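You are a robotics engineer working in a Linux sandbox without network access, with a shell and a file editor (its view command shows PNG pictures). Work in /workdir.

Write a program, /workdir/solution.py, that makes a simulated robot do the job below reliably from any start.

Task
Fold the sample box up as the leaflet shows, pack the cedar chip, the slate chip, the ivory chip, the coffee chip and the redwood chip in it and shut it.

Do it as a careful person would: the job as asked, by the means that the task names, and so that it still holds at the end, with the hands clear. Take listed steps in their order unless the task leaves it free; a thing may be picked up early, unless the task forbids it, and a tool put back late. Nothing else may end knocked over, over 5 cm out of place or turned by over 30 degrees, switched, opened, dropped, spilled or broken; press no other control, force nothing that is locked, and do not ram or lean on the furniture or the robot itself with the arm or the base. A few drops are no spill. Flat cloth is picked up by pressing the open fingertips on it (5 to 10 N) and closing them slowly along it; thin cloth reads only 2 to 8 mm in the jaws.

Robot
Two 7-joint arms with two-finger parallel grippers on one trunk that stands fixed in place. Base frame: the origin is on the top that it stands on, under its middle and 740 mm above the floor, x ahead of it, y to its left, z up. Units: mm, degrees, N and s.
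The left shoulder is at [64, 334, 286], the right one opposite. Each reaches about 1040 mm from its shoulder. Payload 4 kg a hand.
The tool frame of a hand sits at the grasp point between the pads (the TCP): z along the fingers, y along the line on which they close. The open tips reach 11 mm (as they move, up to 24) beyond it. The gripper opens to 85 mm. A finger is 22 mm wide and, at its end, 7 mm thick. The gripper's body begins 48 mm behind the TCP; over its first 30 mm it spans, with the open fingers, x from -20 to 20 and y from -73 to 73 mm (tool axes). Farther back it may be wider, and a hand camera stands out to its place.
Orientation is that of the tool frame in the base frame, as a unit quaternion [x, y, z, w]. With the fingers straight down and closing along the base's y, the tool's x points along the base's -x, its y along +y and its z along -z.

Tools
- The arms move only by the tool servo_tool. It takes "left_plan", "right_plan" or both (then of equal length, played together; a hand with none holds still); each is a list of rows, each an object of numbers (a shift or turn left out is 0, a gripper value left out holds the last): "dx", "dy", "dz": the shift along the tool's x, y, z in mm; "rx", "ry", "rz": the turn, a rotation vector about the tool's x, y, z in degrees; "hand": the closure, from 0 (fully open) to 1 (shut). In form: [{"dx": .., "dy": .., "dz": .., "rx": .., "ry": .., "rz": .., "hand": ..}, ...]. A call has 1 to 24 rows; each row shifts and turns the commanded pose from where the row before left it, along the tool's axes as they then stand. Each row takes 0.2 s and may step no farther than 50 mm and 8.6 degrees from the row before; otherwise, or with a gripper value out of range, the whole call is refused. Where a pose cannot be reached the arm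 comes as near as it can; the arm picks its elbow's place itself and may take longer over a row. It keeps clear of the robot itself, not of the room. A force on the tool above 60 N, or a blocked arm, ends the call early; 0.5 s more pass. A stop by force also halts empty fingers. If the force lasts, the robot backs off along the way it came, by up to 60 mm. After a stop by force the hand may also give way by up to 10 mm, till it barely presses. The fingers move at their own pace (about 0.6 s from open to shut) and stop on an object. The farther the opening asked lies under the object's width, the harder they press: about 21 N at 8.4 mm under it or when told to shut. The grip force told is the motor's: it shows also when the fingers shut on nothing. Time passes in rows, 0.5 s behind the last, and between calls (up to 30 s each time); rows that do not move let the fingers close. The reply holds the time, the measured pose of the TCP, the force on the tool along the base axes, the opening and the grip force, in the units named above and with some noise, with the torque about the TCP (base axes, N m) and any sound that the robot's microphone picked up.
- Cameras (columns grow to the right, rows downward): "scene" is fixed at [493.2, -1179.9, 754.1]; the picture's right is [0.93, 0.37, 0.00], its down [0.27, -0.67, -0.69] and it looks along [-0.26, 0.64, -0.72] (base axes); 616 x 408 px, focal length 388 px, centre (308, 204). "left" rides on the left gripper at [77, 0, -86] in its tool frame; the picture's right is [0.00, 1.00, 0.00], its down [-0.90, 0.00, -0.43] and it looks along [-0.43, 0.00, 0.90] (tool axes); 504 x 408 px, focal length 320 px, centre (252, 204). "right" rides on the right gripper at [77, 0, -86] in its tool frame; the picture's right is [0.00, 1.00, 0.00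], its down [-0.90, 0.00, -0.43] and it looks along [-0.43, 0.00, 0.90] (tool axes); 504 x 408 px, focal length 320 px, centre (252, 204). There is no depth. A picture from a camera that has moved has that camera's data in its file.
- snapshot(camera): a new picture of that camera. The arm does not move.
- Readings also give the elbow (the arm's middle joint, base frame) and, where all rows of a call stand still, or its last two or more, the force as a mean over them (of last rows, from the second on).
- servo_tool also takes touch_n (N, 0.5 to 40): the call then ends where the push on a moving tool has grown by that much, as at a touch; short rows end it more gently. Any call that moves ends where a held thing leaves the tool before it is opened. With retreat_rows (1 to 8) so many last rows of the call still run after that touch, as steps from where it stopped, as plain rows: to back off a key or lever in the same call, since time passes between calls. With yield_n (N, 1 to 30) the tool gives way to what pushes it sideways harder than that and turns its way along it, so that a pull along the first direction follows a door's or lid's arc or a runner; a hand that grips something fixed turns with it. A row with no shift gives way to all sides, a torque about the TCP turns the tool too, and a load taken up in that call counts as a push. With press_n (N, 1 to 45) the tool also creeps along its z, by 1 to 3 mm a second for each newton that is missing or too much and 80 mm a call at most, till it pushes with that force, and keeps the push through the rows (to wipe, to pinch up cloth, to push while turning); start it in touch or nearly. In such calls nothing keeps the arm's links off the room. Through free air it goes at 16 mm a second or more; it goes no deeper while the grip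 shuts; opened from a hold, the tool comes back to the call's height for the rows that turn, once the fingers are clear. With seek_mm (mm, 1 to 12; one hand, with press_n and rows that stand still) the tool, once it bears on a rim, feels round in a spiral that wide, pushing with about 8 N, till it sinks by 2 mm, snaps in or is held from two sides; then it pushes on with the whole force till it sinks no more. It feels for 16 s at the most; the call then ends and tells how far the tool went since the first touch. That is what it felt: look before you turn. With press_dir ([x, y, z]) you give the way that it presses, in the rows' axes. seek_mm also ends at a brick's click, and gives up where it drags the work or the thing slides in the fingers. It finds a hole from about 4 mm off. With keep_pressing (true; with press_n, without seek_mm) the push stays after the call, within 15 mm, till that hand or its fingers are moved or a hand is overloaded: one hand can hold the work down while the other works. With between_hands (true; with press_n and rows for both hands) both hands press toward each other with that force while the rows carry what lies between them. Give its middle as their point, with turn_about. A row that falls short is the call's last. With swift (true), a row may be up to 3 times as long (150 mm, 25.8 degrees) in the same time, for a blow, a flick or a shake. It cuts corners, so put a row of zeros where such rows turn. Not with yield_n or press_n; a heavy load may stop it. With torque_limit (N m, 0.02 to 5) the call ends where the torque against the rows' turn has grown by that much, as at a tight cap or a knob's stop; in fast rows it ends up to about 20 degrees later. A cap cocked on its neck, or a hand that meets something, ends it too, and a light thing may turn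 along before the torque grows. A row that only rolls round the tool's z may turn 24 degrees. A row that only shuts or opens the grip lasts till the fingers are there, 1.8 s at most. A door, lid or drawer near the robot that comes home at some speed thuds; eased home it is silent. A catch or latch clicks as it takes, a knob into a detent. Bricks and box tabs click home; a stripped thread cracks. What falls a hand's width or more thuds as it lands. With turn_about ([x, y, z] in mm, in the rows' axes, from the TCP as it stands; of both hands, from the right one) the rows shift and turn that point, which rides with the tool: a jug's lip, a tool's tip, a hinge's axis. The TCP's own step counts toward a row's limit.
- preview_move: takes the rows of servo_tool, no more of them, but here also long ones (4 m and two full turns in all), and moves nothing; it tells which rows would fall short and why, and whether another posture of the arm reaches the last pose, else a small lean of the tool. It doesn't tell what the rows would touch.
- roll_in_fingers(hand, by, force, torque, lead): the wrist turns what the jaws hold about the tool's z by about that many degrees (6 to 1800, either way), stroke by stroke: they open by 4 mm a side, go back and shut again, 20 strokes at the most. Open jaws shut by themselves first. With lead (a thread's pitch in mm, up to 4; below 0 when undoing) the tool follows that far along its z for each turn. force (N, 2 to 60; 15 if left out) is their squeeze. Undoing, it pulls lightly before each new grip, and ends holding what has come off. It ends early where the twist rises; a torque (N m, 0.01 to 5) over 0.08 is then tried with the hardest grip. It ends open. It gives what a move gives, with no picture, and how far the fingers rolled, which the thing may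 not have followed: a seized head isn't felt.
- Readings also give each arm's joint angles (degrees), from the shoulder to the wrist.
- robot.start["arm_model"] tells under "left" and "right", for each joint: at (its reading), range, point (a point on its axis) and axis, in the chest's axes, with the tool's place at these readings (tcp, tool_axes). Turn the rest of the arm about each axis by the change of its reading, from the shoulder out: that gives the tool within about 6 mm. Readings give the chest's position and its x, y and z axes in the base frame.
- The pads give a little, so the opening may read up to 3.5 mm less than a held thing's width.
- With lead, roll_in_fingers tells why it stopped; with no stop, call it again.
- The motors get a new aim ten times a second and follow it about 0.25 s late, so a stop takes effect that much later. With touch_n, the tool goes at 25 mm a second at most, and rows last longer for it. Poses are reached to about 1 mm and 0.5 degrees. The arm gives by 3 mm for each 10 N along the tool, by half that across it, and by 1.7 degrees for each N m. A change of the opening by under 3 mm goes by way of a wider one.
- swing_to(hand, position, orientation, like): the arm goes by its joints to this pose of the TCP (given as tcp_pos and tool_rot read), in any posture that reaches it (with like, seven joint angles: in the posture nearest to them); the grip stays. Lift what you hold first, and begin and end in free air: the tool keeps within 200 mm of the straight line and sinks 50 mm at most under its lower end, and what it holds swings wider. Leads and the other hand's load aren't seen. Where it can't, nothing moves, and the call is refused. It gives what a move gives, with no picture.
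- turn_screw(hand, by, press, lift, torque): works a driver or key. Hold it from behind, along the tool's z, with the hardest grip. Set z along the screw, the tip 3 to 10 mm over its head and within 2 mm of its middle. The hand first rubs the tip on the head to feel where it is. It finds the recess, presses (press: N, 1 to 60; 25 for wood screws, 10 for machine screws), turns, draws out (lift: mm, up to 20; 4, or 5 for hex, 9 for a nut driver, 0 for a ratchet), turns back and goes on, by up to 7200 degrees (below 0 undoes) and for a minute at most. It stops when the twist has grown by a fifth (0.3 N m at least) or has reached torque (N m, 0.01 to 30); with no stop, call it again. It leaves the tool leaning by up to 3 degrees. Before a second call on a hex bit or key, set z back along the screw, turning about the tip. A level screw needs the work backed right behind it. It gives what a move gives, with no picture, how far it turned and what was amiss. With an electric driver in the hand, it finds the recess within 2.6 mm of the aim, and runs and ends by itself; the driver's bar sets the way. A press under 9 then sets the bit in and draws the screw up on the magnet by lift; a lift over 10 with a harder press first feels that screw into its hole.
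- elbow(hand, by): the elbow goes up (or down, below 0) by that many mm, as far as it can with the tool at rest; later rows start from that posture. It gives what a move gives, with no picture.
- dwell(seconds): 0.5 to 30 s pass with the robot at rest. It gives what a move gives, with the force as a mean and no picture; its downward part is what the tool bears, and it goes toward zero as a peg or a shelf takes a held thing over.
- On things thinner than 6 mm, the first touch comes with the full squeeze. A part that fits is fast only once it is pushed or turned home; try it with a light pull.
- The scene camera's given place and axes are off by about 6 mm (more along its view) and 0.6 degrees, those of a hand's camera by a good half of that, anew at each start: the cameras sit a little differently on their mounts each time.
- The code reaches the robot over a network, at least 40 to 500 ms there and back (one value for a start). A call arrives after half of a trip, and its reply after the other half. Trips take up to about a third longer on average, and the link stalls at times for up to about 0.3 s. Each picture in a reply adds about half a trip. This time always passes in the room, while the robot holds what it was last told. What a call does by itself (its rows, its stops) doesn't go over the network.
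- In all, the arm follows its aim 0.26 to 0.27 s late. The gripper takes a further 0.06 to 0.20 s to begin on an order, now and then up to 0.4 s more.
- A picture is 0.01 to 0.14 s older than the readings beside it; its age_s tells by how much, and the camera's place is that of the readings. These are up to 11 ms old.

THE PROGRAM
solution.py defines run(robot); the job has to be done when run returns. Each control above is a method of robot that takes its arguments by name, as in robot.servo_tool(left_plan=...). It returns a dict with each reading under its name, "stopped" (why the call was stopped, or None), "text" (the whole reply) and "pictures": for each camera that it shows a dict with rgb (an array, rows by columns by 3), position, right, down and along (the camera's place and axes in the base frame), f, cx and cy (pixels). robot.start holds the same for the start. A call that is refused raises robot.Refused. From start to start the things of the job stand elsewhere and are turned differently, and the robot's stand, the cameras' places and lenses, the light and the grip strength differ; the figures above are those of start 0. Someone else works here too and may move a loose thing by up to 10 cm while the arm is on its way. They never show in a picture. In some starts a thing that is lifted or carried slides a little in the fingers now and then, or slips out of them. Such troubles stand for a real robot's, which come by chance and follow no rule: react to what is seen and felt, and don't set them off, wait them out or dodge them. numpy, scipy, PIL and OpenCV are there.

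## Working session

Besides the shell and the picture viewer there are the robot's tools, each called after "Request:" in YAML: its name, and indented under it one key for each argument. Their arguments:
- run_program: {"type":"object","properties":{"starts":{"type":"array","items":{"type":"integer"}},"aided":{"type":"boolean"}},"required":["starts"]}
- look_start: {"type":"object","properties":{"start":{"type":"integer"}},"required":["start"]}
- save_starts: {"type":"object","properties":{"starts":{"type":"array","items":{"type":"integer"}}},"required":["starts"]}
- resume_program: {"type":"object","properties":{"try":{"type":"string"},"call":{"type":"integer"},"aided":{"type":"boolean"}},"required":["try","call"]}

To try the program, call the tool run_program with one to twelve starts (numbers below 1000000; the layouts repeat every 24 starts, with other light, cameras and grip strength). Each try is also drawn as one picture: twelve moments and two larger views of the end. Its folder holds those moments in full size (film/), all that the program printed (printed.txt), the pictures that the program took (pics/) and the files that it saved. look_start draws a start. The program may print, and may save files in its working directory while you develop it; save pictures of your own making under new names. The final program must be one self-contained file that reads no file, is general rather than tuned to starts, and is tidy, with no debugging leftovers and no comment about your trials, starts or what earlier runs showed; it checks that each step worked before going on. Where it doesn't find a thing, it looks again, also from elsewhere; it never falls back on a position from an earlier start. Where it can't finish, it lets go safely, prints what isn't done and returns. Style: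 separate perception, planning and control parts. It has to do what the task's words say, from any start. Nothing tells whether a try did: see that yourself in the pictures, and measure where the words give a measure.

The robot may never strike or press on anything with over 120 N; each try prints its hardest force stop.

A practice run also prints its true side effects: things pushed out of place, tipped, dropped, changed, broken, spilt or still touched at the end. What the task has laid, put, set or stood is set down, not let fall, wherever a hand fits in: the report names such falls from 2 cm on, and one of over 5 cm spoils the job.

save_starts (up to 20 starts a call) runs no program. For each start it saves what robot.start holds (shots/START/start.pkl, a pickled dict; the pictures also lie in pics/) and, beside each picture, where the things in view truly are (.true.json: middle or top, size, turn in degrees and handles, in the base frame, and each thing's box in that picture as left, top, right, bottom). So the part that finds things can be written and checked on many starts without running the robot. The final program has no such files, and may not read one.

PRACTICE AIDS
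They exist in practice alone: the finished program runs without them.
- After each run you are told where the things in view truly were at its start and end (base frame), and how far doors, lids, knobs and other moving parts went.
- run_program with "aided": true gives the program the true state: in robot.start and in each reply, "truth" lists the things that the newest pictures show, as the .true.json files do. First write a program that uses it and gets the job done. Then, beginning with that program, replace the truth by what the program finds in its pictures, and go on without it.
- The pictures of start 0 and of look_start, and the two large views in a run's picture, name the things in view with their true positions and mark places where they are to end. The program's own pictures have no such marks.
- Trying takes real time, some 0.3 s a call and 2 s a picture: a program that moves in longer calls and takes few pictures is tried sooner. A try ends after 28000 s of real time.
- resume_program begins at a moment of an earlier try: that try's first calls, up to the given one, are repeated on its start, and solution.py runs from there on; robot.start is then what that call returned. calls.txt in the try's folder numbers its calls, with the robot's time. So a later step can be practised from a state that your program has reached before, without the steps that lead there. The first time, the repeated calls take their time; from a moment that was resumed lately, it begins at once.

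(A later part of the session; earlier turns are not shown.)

```bash
cd /workdir; cat dev/g0.py | head -330
```

```text
def family(name):
    return [name]+[k for c in NET if NET[c][0]==name for k in family(c)]
def hold_cands(D,h,spots,w=0):
    P=D.P; S=np.array(spots,float); G=np.array(list(itertools.product(range(len(S)),(-45,-30,-15,0,15,30,45),range(-20,66,5),(1,-1))))
    k,d,pitch,flip=G.T; spot=D.box.point(np.column_stack([S[:,1:],np.full(len(S),CARD)]))[k]
    az=bearing(spot-P.arms[h].shoulder)+d; f=np.column_stack([cosd(az),sind(az),0*az])
    z=f*sind(pitch)[:,None]-UP*cosd(pitch)[:,None]; y=np.cross(UP,f)*flip[:,None]; R=np.stack([np.cross(y,z),y,z],-1)
    p=spot+np.outer(11*abs(sind(pitch)),UP)-z*tip_reach(w)
    cost=S[k,0]+abs(pitch)*0.4+abs(d)*0.1+5*(R[:,2,0]<0)
    ok=np.flatnonzero((P.arms[h].slack(p,R)>=0)&(P.arms[h].slack(p+UP*70,R)>=0))
    if not len(ok): return []
    m=P.margins(h,p[ok],R[ok],w,D.box.plates(),None,True)
    if getattr(D,'swept',None): m=np.minimum(m,2*(plate_gap(*P.arms[h].spheres(p[ok],R[ok],w),D.swept)-10))
    return sorted([(cost[i]-min(mm,15),(p[i],R[i]),(*S[k[i],1:].tolist(),*G[i,1:].tolist())) for i,mm in zip(ok,m) if mm>=0],key=lambda t:t[0])
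def pair(D,works,spots,without,width=0,quiet=False):
    """works: (cost,hand,poses,info); spots: f(info)->list"""
    P=D.P; pl=D.box.plates(without); W=[]; top=-1e9
    for h in HANDS:
        mine=[w for w in works if w[1]==h]; n=len(mine[0][2])
        p,R=stack([q for w in mine for q in w[2]]); ok=np.flatnonzero(P.arms[h].slack(p,R).reshape(-1,n).min(1)>=0)
        if not len(ok): continue
        idx=(ok[:,None]*n+np.arange(n)).ravel(); m=P.margins(h,p[idx],R[idx],width,pl,None,True).reshape(-1,n).min(1)
        W+=[(mine[i][0]-min(mm,15),*mine[i][1:]) for i,mm in zip(ok,m) if mm>=0]
    W.sort(key=lambda t:t[0]); cache={}; best=None
    for cw,h,poses,info in W[:30]:
        sp=tuple(spots(info)); g=other(h)
        if (g,sp) not in cache:
            c=hold_cands(D,g,sp); c=c[::max(1,len(c)//250)]
            cache[g,sp]=c,(P.arms[g].spheres(*stack([x[1] for x in c]),0) if c else None)
        c,sph=cache[g,sp]
        if not c or (best and cw+c[0][0]>best[0]): continue
        cc,r=P.arms[h].spheres(*stack(poses),width)
        ok=np.flatnonzero(sphere_gap(*sph,(cc.reshape(-1,3),np.tile(r,len(cc))))>=16)
        if len(ok) and (not best or cw+c[ok[0]][0]<best[0]): best=(cw+c[ok[0]][0],h,poses,info,*c[ok[0]][1:])
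    if not best: raise Trouble(f'no pair {len(W)}')
    if quiet: return best
    print(' pair',round(best[0],1),best[1],[x for x in best[3] if not callable(x)],best[5])
    return best[1:5]
def park(D,h,goal_other,w=0):
    """get hand h out of the way of the other hand's goal"""
    H=D.H; g=other(h); body=D.P.body(g,goal_other,w)
    if D.P.margins(h,*stack([H.aim[h]]),H.width(h),(),body).min()>40: return
    arm=D.P.arms[h]; sgn=np.sign(arm.shoulder[1])
    for az in (50,30,70,10):
        p,R=arm.decode(np.array([[sgn*az,430,300,0,0,0.]]))
        if D.P.margins(h,p,R,H.width(h),D.box.plates(),body).min()>10: return D.travel(h,(p[0],R[0]))
def take_hold(D,g,hp,force):
    H=D.H; park(D,other(g),lifted(hp,70))
    D.travel(g,lifted(hp,70),0); H.move(g,[lifted(hp,4)]); H.press(g,-UP,force,keep_pressing=True)
def stylus(box,name,along,pitch,flip,sideface=False):
    at,e,n=box.crease(name); a=np.cross(n,e); a=a*np.sign(a@(box.axes[:,1]+box.axes[:,0]))
    R=turn(e,pitch)@tool_frame(-n,flip*(a if sideface else e)); at=at+a*along; u,v=(11,7) if sideface else (7,11)
    return lambda x,z,w=0:(at+e*(x+u+w/2)+n*(z-1.5+v*abs(sind(pitch)))-R[:,2]*tip_reach(w),R,w)
def moment(D,h,name):
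    at,e,n=D.box.crease(name); p,R=D.H.pose(h); t=p+R[:,2]*tip_reach(0)-at; F=D.H.force(h)
    return round(((F@e)*(t@n)-(F@n)*(t@e-7))/1000,2)

def reporter(D,h,name):
    H=D.H; g=other(h); g0=H.pose(g)[0]
    def rep(tag):
        D.look(h); D.say(tag,h); t=H.reading['text']
        print('      M',moment(D,h,name),'holder',H.force(g)@D.box.axes,(H.pose(g)[0]-g0)@D.box.axes,D.sounds); D.sounds=[]
    return rep
def bite(D,h,pose,e,L,push):
    H=D.H; z=-2
    for k in range(3):
        H.move(h,[pose(L+5,z)],step=4); fz=H.force(h)[2]
        if fz>4: z+=(fz-6)/2.6; break
        z-=4
    table=fz>4
    if not table: raise Trouble('no table')
    deep=push*0.4
    for k in range(6):
        H.move(h,[pose(L-deep,z)],step=4)
        F=H.force(h); miss=push-F@e+0.4*max(F[2],0)*table
        print('  [%.0f %.1f %.1f %.1f]'%(deep,z,F@e,F[2]),end='')
        if miss<1: break
        deep+=min(miss*1.2,6)
        if table: z+=np.clip((F[2]-6)/2.6,-2,2)
    return deep,z
def first_stroke(D,h,name,pose,L,push,top,rep):
    H=D.H; at,e,n=D.box.crease(name)
    D.travel(h,pose(L+5,70)[:2],0); H.settle(h,pose(L+5,5))
    deep,z=bite(D,h,pose,e,L,push); rep('in %d'%deep)
    z=min(z+max(H.force(h)[2],0)/2.6,0)
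    H.move(h,[pose(L*cosd(t)-deep-min(t/8,2),L*sind(t)+z) for t in np.linspace(0,top,4)],step=3); rep('top')
    H.move(h,[pose(L+10,L*sind(top)*0.7),pose(L+10,5)],step=10); rep('back')
def drag(D,h,shift,spot=(0,20)):
    H=D.H; b=D.box; c=[]; p0=b.point([*spot,CARD])
    for roll in range(0,360,30):
        R=tool_frame(-UP,heading(b.yaw+roll))
        c.append((0,[(p0+np.array([*shift,0])*t-R[:,2]*tip_reach(0),R) for t in (0,1)],roll))
    park(D,other(h),lifted(c[0][1][0],50))
    poses,_=D.best(h,c,0,without=NET)
    D.travel(h,lifted(poses[0],70),0); H.move(h,[lifted(poses[0],4)]); H.press(h,-UP,10,rows=6)
    dz=H.aim[h][0][2]-poses[0][0][2]
    H.move(h,[lifted(p,dz) for p in poses],step=8); D.release(h); D.look(h); D.say('dragged',h)
def carry(D,h,name,goal):
    H=D.H; b=D.box; s=np.sign(NET[name][2][0]); dy=wrap(goal.yaw-b.yaw); c=[]
    for Y in (-50,0,50):
      for pitch in (0,-10,10,-20,20):
        for flip in (1,-1):
            def pose(t,X=SIDE_X,z=22,w=0):
                m=Box(b.origin*(1-t)+goal.origin*t,b.yaw+dy*t); R=turn(m.axes[:,0],pitch)@tool_frame(-UP,flip*m.axes[:,0])
                return m.point([s*X,Y,z])-R[:,2]*tip_reach(0),R,w
            X=SIDE_X+35*cosd(b.angles[name])
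            c.append((abs(pitch)*0.3+abs(Y)*0.05,[pose(0,X,100,40),pose(0,X,22,40),pose(0,X-3,22,20),pose(0),pose(0),pose(0)]+[pose(t) for t in np.linspace(0,1,6)[1:]]+[pose(1),pose(1,X,22,40),pose(1,X,22,40),pose(1,X,100,40)],(Y,pitch)))
    park(D,other(h),c[0][1][0][:2],40)
    poses,_=D.best(h,c,30,without=NET)
    D.travel(h,poses[0][:2],40); H.move(h,poses[1:6],step=15); print('gripped',H.width(h)); H.move(h,poses[6:11],step=15); print('moved',H.width(h)); H.move(h,poses[11:],step=15); D.look(h); D.say('carried',h)
def side(D,name,L=48,push=16,end=150):
    H=D.H; s=np.sign(NET[name][2][0]); W=[]
    for h in HANDS:
      for along in (-40,-20,0,20,40,60):
        for pitch in range(-15,16,5):
          for flip in (1,-1):
            pose=stylus(D.box,name,along,pitch,flip,True)
            W.append((abs(pitch)*0.7+abs(along)*0.1,h,[pose(L+5,70),pose(L+5,0),pose(L-25,0),pose(0,L-10),pose(-L+5,14)],(along,pitch,flip)))
    h,poses,info,hp=pair(D,W,lambda i:[(abs(X)*0.2,-s*X,i[0]) for X in (0,20,40)],family(name)); g=other(h)
    take_hold(D,g,hp,24); D.look(g); D.say('hold',g); rep=reporter(D,h,name)
    first_stroke(D,h,name,stylus(D.box,name,*info,True),L,push,45,rep)
    t0=D.box.angles[name]
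    if t0>8:
        pose=stylus(D.box,name,*info,True); low=max(L*sind(t0)-13,1); drop=L*sind(t0)-low
        H.move(h,[pose(L*cosd(t0)+12,low),pose(L*cosd(t0)-4,low)],step=5); rep('bite')
        H.move(h,[pose(L*cosd(t)-4,L*sind(t)-drop) for t in np.linspace(t0,75,6)[1:]],step=5); rep(75)
        r=38
        H.move(h,[pose(r*cosd(t)+1.5*sind(t)-3,1.5+r*sind(t)-1.5*cosd(t)) for t in (90,105,120,135,end,end+8)],step=8); dwell(D,10); rep('end')
        H.move(h,[pose(-15,40),pose(10,55),pose(10,100)],step=15)
    else: H.move(h,[stylus(D.box,name,*info,True)(L+15,100)])
    H.aim[h]=H.pose(h); rep('free'); D.release(g)
def ear_path(box,name,R,end):
    parent,at,out,flat=NET[name]; s=np.sign(at[0]); c,e,n=box.crease(name); L=np.ptp(flat[:,1])
    c=box.point([s*(SIDE_X+20),at[1],1.5],parent); c[2]=16; n=unit(n*[1,1,0]); e=unit(e*[1,1,0])
    def pose(t,z=0):
        u=e*cosd(t)+n*sind(t); v=n*cosd(t)-e*sind(t); r=np.interp(t,[40,90],[L-2,L-14])
        return c+u*r-v*14+UP*(z+np.interp(t,[0,50],[0,8]))-R[:,2]*tip_reach(0),R
    t0=box.angles[name]-18
    return [pose(t0,70),pose(t0)]+[pose(t) for t in np.linspace(t0,end,9)[1:]]+[pose(end-25),pose(end-40,70)]
def ear(D,name,end=144):
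    H=D.H; s=np.sign(NET[name][1][0]); W=[]
    for h in HANDS:
      az=bearing(D.box.crease(name)[0]-D.P.arms[h].shoulder)
      for roll in range(0,360,45):
        for pitch in (0,-10,10,-20,20):
            f=heading(az); R=turn(np.cross(f,UP),pitch)@tool_frame(-UP,heading(D.box.yaw+roll))
            W.append((abs(pitch)+(3 if roll%90 else 0),h,ear_path(D.box,name,R,end),(roll,pitch,lambda R=R:R)))
    h,poses,info,hp=pair(D,W,lambda i:[(0.02*abs(Y),X,Y) for X in (-70,0,70) for Y in (-40,0,40)],family(NET[name][0])); g=other(h)
    take_hold(D,g,hp,18); D.look(g); rep=reporter(D,h,name)
    path=ear_path(D.box,name,info[2](),end)
    D.travel(h,path[0],0); H.move(h,path[1:5],step=15); rep('mid'); H.move(h,path[5:-2],step=15); dwell(D,8); rep('end'); H.move(h,path[-2:]); rep('free'); D.release(g)
def roll_path(pose):
    over=[pose(-3.5+38*cosd(t)+1.5*sind(t),49.5+38*sind(t)-1.5*cosd(t)) for t in (90,110,130,150,165,176)]
    spread=[pose(-43,53,w) for w in (8,16,24,32,40,48)]
    down=[pose(-43,45,48),pose(-43,37,43),pose(-43,28,39),pose(-41,20,36),pose(-38,14,33)]
    shut=[pose(-5-w,12,w) for w in (27,21,15,9)]+[pose(-10.5,12,0)]*4
    return over,spread,down,shut
def front_plan(D,L=100,quiet=False):
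    name='front wall'; W=[]
    for h in HANDS:
      for along in (-90,-60,-25,0,25,60,90):
        for pitch in range(-20,21,10):
          for p0 in range(-30,31,10):
           for flip in (1,-1):
            if abs(p0-pitch)>20: continue
            pose=stylus(D.box,name,along,pitch,flip); far=stylus(D.box,name,along,p0,flip)
            W.append((abs(pitch)*0.7+abs(p0)*0.3+abs(along)*0.1,h,[far(L+5,70),far(L+5,0),pose(0,90),pose(-43,53,48),pose(-38,14,33)],(along,pitch,flip,p0)))
    return pair(D,W,lambda i:[(abs(Y)*0.05,X,Y) for X in (-85,-60,-30,0,30,60,85) for Y in (0,45)],family(name)+['right front ear','left front ear'],24,quiet)
def front_start(D,L=100):
    H=D.H; name='front wall'; W=[]
    for along in (-25,0,25):
      for pt in range(-20,21,5):
        for fl in (1,-1):
            pz=stylus(D.box,name,along,pt,fl,True)
            W+=[(abs(pt)*0.7,hh,[pz(L+5,70),pz(L+5,0),pz(60,65)],(along,pt,fl)) for hh in HANDS]
    h,poses,info,hp=pair(D,W,lambda i:[(abs(X)*0.4,i[0]+X,Y) for X in (-60,-40,-20,0,20,40,60) for Y in (0,45)],family(name)); g=other(h)
    take_hold(D,g,hp,24); D.look(g); rep=reporter(D,h,name)
    pose=stylus(D.box,name,*info,True); at,e,n=D.box.crease(name)
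    D.travel(h,pose(L+5,70)[:2],0); H.settle(h,pose(L+5,5))
    deep,z=bite(D,h,pose,e,L,9); rep('in %d'%deep); z=min(z+max(H.force(h)[2],0)/2.6,0)
    for t in (14,24,33,42):
        deep+=np.clip((8-H.force(h)@e)*0.7,0,4)+1
        H.move(h,[pose(L*cosd(t)-deep,L*sind(t)+z)],step=4); rep(t)
    H.move(h,[pose(L+10,50),pose(L+10,90)],step=15); rep('free'); D.release(g)
def front(D,L=97):
    H=D.H; name='front wall'
    h,poses,info,hp=front_plan(D); g=other(h); along,pitch,flip,p0=info
    take_hold(D,g,hp,24); D.look(g); D.say('hold',g); rep=reporter(D,h,name)
    at,e,n=D.box.crease(name); tip=D.box.point([0,-186.5-2.8*(46<abs(along)+11 and abs(along)<89),0],'inner wall')-at
    x0,z0=tip@e,tip@n+1.5; t0=np.degrees(np.arctan2(z0,x0)); L=np.hypot(x0,z0); print('edge',x0,z0)
    if z0<5: raise Trouble('front')
    pose=stylus(D.box,name,along,pitch,flip); low=max(z0-14,1); drop=z0-low
    def far(t): return stylus(D.box,name,along,np.interp(t,[t0,80],[p0,pitch]),flip)
    D.travel(h,far(0)(L+15,70)[:2])
    H.move(h,[far(0)(x0+12,low),far(0)(x0+1,low)],step=10); rep('bite')
    for ts in ((t0+8,t0+16,t0+24),(45,55,65),(75,85,95)):
        H.move(h,[far(t)((L-2)*cosd(t)+1,(L-2)*sind(t)-drop) for t in ts],step=8); rep(ts[-1])
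    over,spread,down,shut=roll_path(pose)
    for tag,part in zip(('over1','over','spread','down','shut'),(over[1:3],over[3:],spread,down,shut)):
        H.move(h,part,step=10); rep(tag)
    H.move(h,[pose(-10.5-15,12,30)]*3+[pose(-25.5,100,30)]); rep('free'); D.release(g)
def tilt(D,h,name,goal,end,angle,z=10):
    """grip side `name`, carry to goal, rock the box about its front (end=-1) or back (+1) crease"""
    H=D.H; b=D.box; s=np.sign(NET[name][2][0]); dy=wrap(goal.yaw-b.yaw); c=[]; Y=end*55
    for pitch in range(-30,31,10):
        for flip in (1,-1):
            def pose(t,X=SIDE_X,z=z,w=0,a=0,pitch=pitch,flip=flip):
                m=Box(b.origin*(1-t)+goal.origin*t,b.yaw+dy*t); R=turn(m.axes[:,0],pitch)@tool_frame(-UP,flip*m.axes[:,0])
                p=m.point([s*X,Y,z+11*abs(sind(pitch))])-R[:,2]*tip_reach(0); Q=turn(m.axes[:,0],-end*a); pv=m.point([0,end*END_Y,0])
                return pv+Q@(p-pv),Q@R,w
            X=SIDE_X+30*cosd(b.angles[name])
            c.append((abs(pitch-end*angle/2)*0.3,[pose(0,X,100,40),pose(0,X,z,40),pose(0,X-3,z,20),pose(0),pose(0),pose(0)]+[pose(t) for t in np.linspace(0,1,6)[1:]]+[pose(1,a=angle*k/4) for k in (1,2,3,4)]+[pose(1),pose(1,X,z,40),pose(1,X,z,40),pose(1,X,100,40)],(Y,pitch)))
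    park(D,other(h),c[0][1][0][:2],40)
    poses,_=D.best(h,c,30,without=NET)
    D.travel(h,poses[0][:2],40); H.move(h,poses[1:11],step=15); D.look(h); D.say('carried',h)
    H.move(h,poses[11:15],step=8); dwell(D,6); D.look(h,'scene'); D.say('tilt',h); print('   moment',np.array(H.reading[h+'_moment'])@D.box.axes*100)
    H.move(h,poses[13:10:-1]+[poses[15]],step=8)
    H.move(h,poses[16:],step=15); D.look(h); D.say('free',h)
def front_plan(D,L=100,quiet=False):
    name='front wall'; W=[]; t0=max(D.box.angles[name],25)
    for h in HANDS:
      for along in (-75,-50,-25,0,25,50,75):
        for pitch in range(-20,21,10):
          for p0 in range(-30,31,15):
           for flip in (1,-1):
            pose=stylus(D.box,name,along,pitch,flip); far=stylus(D.box,name,along,p0,flip)
            if flip==1 and p0==0 and h=='x': continue
            W.append((abs(pitch)*0.7+abs(p0)*0.3+abs(along)*0.1,h,[far(L+5,120),far(L,25),pose(0,80),pose(-43,53,48),pose(-38,14,33)],(along,pitch,flip,p0)))
    D.swept=[pl for a in (30,60,90,135) for pl in D.box.folded({'front wall':90,'wall top':min(a,90),'inner wall':max(a-90,0)}).plates(set(NET)-{'inner wall'})]
    return pair(D,W,lambda i:[(abs(X-i[0])*0.4+abs(Y)*0.02,X,Y) for X in (-75,-50,-25,0,25,50,75) for Y in (0,35,70)],family(name)+['right front ear','left front ear'],24,quiet)
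def front(D,L=99):
    H=D.H; name='front wall'
    h,poses,info,hp=front_plan(D); g=other(h); along,pitch,flip,p0=info
    take_hold(D,g,hp,24); D.look(g); D.say('hold',g); rep=reporter(D,h,name)
    t0=D.box.angles[name]
    pose=stylus(D.box,name,along,pitch,flip)
    def far(t): return stylus(D.box,name,along,np.interp(t,[t0,80],[p0,pitch]),flip)
    def up(t,back=0): return far(t)(L*cosd(t)+5+back,L*sind(t)-np.interp(t,[t0,65,90],[28,14,26]))
    a=up(t0,12); D.travel(h,lifted(a,80)); H.move(h,[a],step=20)
    for ts in ((t0,t0+8,t0+16),(t0+24,65),(75,85),(90,95)):
        H.move(h,[up(t) for t in ts],step=8); rep(ts[-1])
    def on(t,r): return pose(-3.5+r*cosd(t)+1.5*sind(t),49.5+r*sind(t)-1.5*cosd(t))
    over=[on(t,np.interp(t,[90,176],[27,38])) for t in (110,130,150,165,178)]
    _,spread,down,shut=roll_path(pose)
    for tag,part in zip(('over1','over','spread','down1','down','shut1','shut'),(over[:2],over[2:],spread,down[:2],down[2:],shut[:3],shut[3:])):
        H.move(h,part,step=10); rep(tag)
    H.move(h,[pose(-10.5-15,12,30)]*3+[pose(-25.5,100,30)]); rep('free'); D.release(g)
def front(D,L=99):
    H=D.H; name='front wall'
    h,poses,info,hp=front_plan(D); g=other(h); along,pitch,flip,p0=info
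    take_hold(D,g,hp,24); D.look(g); D.say('hold',g); rep0=reporter(D,h,name)
    def rep(tag): D.look('scene',g); rep0(tag)
    t0=D.box.angles[name]
    pose=stylus(D.box,name,along,pitch,flip)
    def far(t): return stylus(D.box,name,along,np.interp(t,[t0,80],[p0,pitch]),flip)
    def up(t,back=0): return far(t)(L*cosd(t)+5+back,L*sind(t)-np.interp(t,[t0,65,90],[28,14,9]))
    a=up(t0,12); D.travel(h,lifted(a,80)); H.move(h,[a],step=20)
    H.move(h,[up(t) for t in (t0,t0+8,t0+16,t0+24,65,75,85,92)],step=8); rep(92)
    pose=stylus(D.box,name,along,pitch,flip)
    def on(t,r): return pose(-3.5+r*cosd(t)+1.5*sind(t),49.5+r*sind(t)-1.5*cosd(t))
    over=[on(t,np.interp(t,[90,140,176],[43,38,38])) for t in (105,120,135,150,165,178)]
    _,spread,down,shut=roll_path(pose)
    for tag,part in zip(('over1','over2','over','spread','down1','down','shut1','shut'),(over[:2],over[2:4],over[4:],spread,down[:2],down[2:],shut[:3],shut[3:])):
        H.move(h,part,step=10); rep(tag)
        if H.force(h)[2]>22: break
    H.move(h,[pose(-10.5-15,12,30)]*3*(tag=='shut')+[pose(-25.5,100,30)]); rep('free'); D.release(g)
def dwell(D,t): D.H.note(D.robot.dwell(seconds=t))
def crimp_path(b,name,skew,flip,m0=45,end=143,depth=23):
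    L=40 if 'wing' in name else 38; lam=b.angles['back wall']; c5=b.angles['lid']; f0=b.angles[name]
    def pose(phi,m=0,w=0,k=1,back=0):
        s=b.folded({'back wall':lam*k+2*(1-k),'lid':c5*k}); c,e,n=s.crease(name)
        if 'wing' in name: c=c+s.placement('lid')[0][:,1]*8
        u=e*cosd(phi)+n*sind(phi); v=n*cosd(phi)-e*sind(phi)
        zt=-(e*cosd(phi+m)+n*sind(phi+m)); y=n*cosd(phi+m)-e*sind(phi+m)
        R=turn(y,skew)@tool_frame(zt,flip*y); tip=c+u*(L-depth/cosd(m)+9*abs(sind(skew)))+v*1.5-y*max(w,3)/2
        return tip-R[:,2]*(tip_reach(max(w,3))+back),R,w
    M=max(m0-f0,0) if 'wing' in name else 35
    path=[pose(f0,M,45,back=70),pose(f0,M,45,back=2)]+[pose(f0+M-m,m,depth*sind(m)/cosd(m)+3 if m else 0) for m in np.linspace(M,0,5)]+[pose(f0+M)]*2
    path+=[pose(p,k=k) for p,k in ((70,0.5),(90,0),(115,0),(end,0))]+[pose(110,k=0),pose(end*0.6,k=0.3),pose(end*0.6)]
    p,R,_=path[-1]
    return path+[(p,R,25)]*3+[(p-R[:,2]*70,R,25)]
def crimp_best(D,h,name,quiet=False):
    b=D.box; out=[]
    for skew in (-30,-15,0,15,30):
        for flip in (1,-1):
            path=crimp_path(b,name,skew,flip)
            m=D.P.margins(h,*stack(path),12,(),None,True).min()
            out.append((abs(skew)*0.6-min(m,15)+(1000 if m<0 else 0),m,skew,flip,path))
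    return min(out,key=lambda t:t[0])
def crimp(D,h,name):
    H=D.H; _,m,skew,flip,path=crimp_best(D,h,name); print(' crimp',name,m,skew,flip)
    if m<-5: raise Trouble('crimp')
    def rep(tag): D.look('scene',h); D.say(tag,h)
    park(D,other(h),path[0][:2],45); D.travel(h,path[0][:2],45); H.move(h,path[1:2],step=15); rep('at')
    H.move(h,path[2:9],step=10); rep('grip'); H.move(h,path[9:11],step=15); rep('flat'); H.move(h,path[11:13],step=15); dwell(D,10); rep('end')
    H.move(h,path[13:],step=15); rep('free')
SLOTS=[(0,33,0),(-53,-18,0),(53,-18,0),(-53,-18,1),(53,-18,1)]
def pack(D,h,name,slot):
    H=D.H; t=D.T[name]; c=np.array(t['centre'],float); yaw=t['yaw']+(0 if t['size'][0]<t['size'][1] else 90)
    def pose(p,yaw,z,w): return np.array([p[0],p[1],z+tip_reach(45)]),tool_frame(-UP,heading(yaw)),w
    (a,b),_=D.best(h,[(0,[pose(c,yaw+f,90,70),pose(c,yaw+f,5,70)],f) for f in (0,180)],70)
    D.travel(h,a[:2],70); H.move(h,[b],step=25); H.wait(h,4,width=30); H.move(h,[lifted(a,20)])
    q=D.box.point([*slot[:2],0]); z=3+19*slot[2]+5.5
    (a,b),_=D.best(h,[(0,[pose(q,D.box.yaw+f,110,30),pose(q,D.box.yaw+f,z,30)],f) for f in (0,180)],52,without=NET)
    D.travel(h,a[:2]); H.move(h,[lifted(b,15)],step=25); H.move(h,[b[:2]],step=8); H.wait(h,3,width=53); H.move(h,[a[:2]]); D.look(h); print('  at',D.box.local(D.T[name]['centre']),wrap(D.T[name]['yaw']-D.box.yaw,180))
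def shut_path(b,along,pitch,flip,lean=0):
    R=turn(b.axes[:,1],pitch)@tool_frame(-UP,flip*b.axes[:,1])
    def pose(Y,z): return b.point([along,Y+7,z+11*abs(sind(pitch))])-R[:,2]*tip_reach(0),R
    t0=b.angles['back wall']; L=212
    def up(t,back=0): return pose(END_Y+L*cosd(t)+5+back,L*sind(t)-np.interp(t,[t0,90],[35,25]))
    def on(t,r): return pose(END_Y+r*cosd(t)+1.5*sind(t),49.5+r*sind(t)-1.5*cosd(t))
    return [lifted(up(t0,12),80),up(t0,12)]+[up(t) for t in np.linspace(t0,90,5)]+[on(t,np.interp(t,[90,180],[135,120])) for t in (105,120,135,145,155,160,163,166,169,172,175,178,180,182)]
def shut_plan(D,quiet=False):
    b=D.box; W=[(abs(pitch)*0.5+abs(along)*0.1,h,shut_path(b,along,pitch,flip)[:10],(along,pitch,flip)) for h in HANDS for along in (-40,0,40) for pitch in range(-30,31,10) for flip in (1,-1)]
    D.swept=b.folded({'back wall':90,'lid':45}).plates(set(NET)-set(family('lid')))
    return pair(D,W,lambda i:[(0,0,Y) for Y in (-50,-35)],family('back wall'),0,quiet)
def pack(D,name,slot):
    H=D.H; t=D.T[name]; c=np.array(t['centre'],float); yaw=t['yaw']; out=[]
    def pose(p,yaw,z,w,pitch):
        R=turn(heading(yaw),pitch)@tool_frame(-UP,heading(yaw)); return np.array([p[0],p[1],z+11*abs(sind(pitch))])-R[:,2]*tip_reach(45),R,w
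    q=D.box.point([*slot[:2],0]); z=3+19*slot[2]+5.5
    for h in HANDS:
      for pitch in range(-40,41,5):
        for f in (0,180):
          a=[pose(c,yaw+f,90,70,pitch),pose(c,yaw+f,5,70,pitch)]; m=D.P.margins(h,*stack(a),70,D.box.plates(),None,True).min()
          for f2 in (0,180):
            b=[pose(q,D.box.yaw+f2,110,30,pitch),pose(q,D.box.yaw+f2,z,30,pitch)]; m2=D.P.margins(h,*stack(b),52,(),None,True).min()
            out.append((abs(pitch)*.3-min(m,m2,10)*2,min(m,m2),h,pitch,a,b))
    _,m,h,pitch,(a,b),(a2,b2)=min(out,key=lambda t:t[0]); print(name,m,h,pitch)
    if m<-3: return
```

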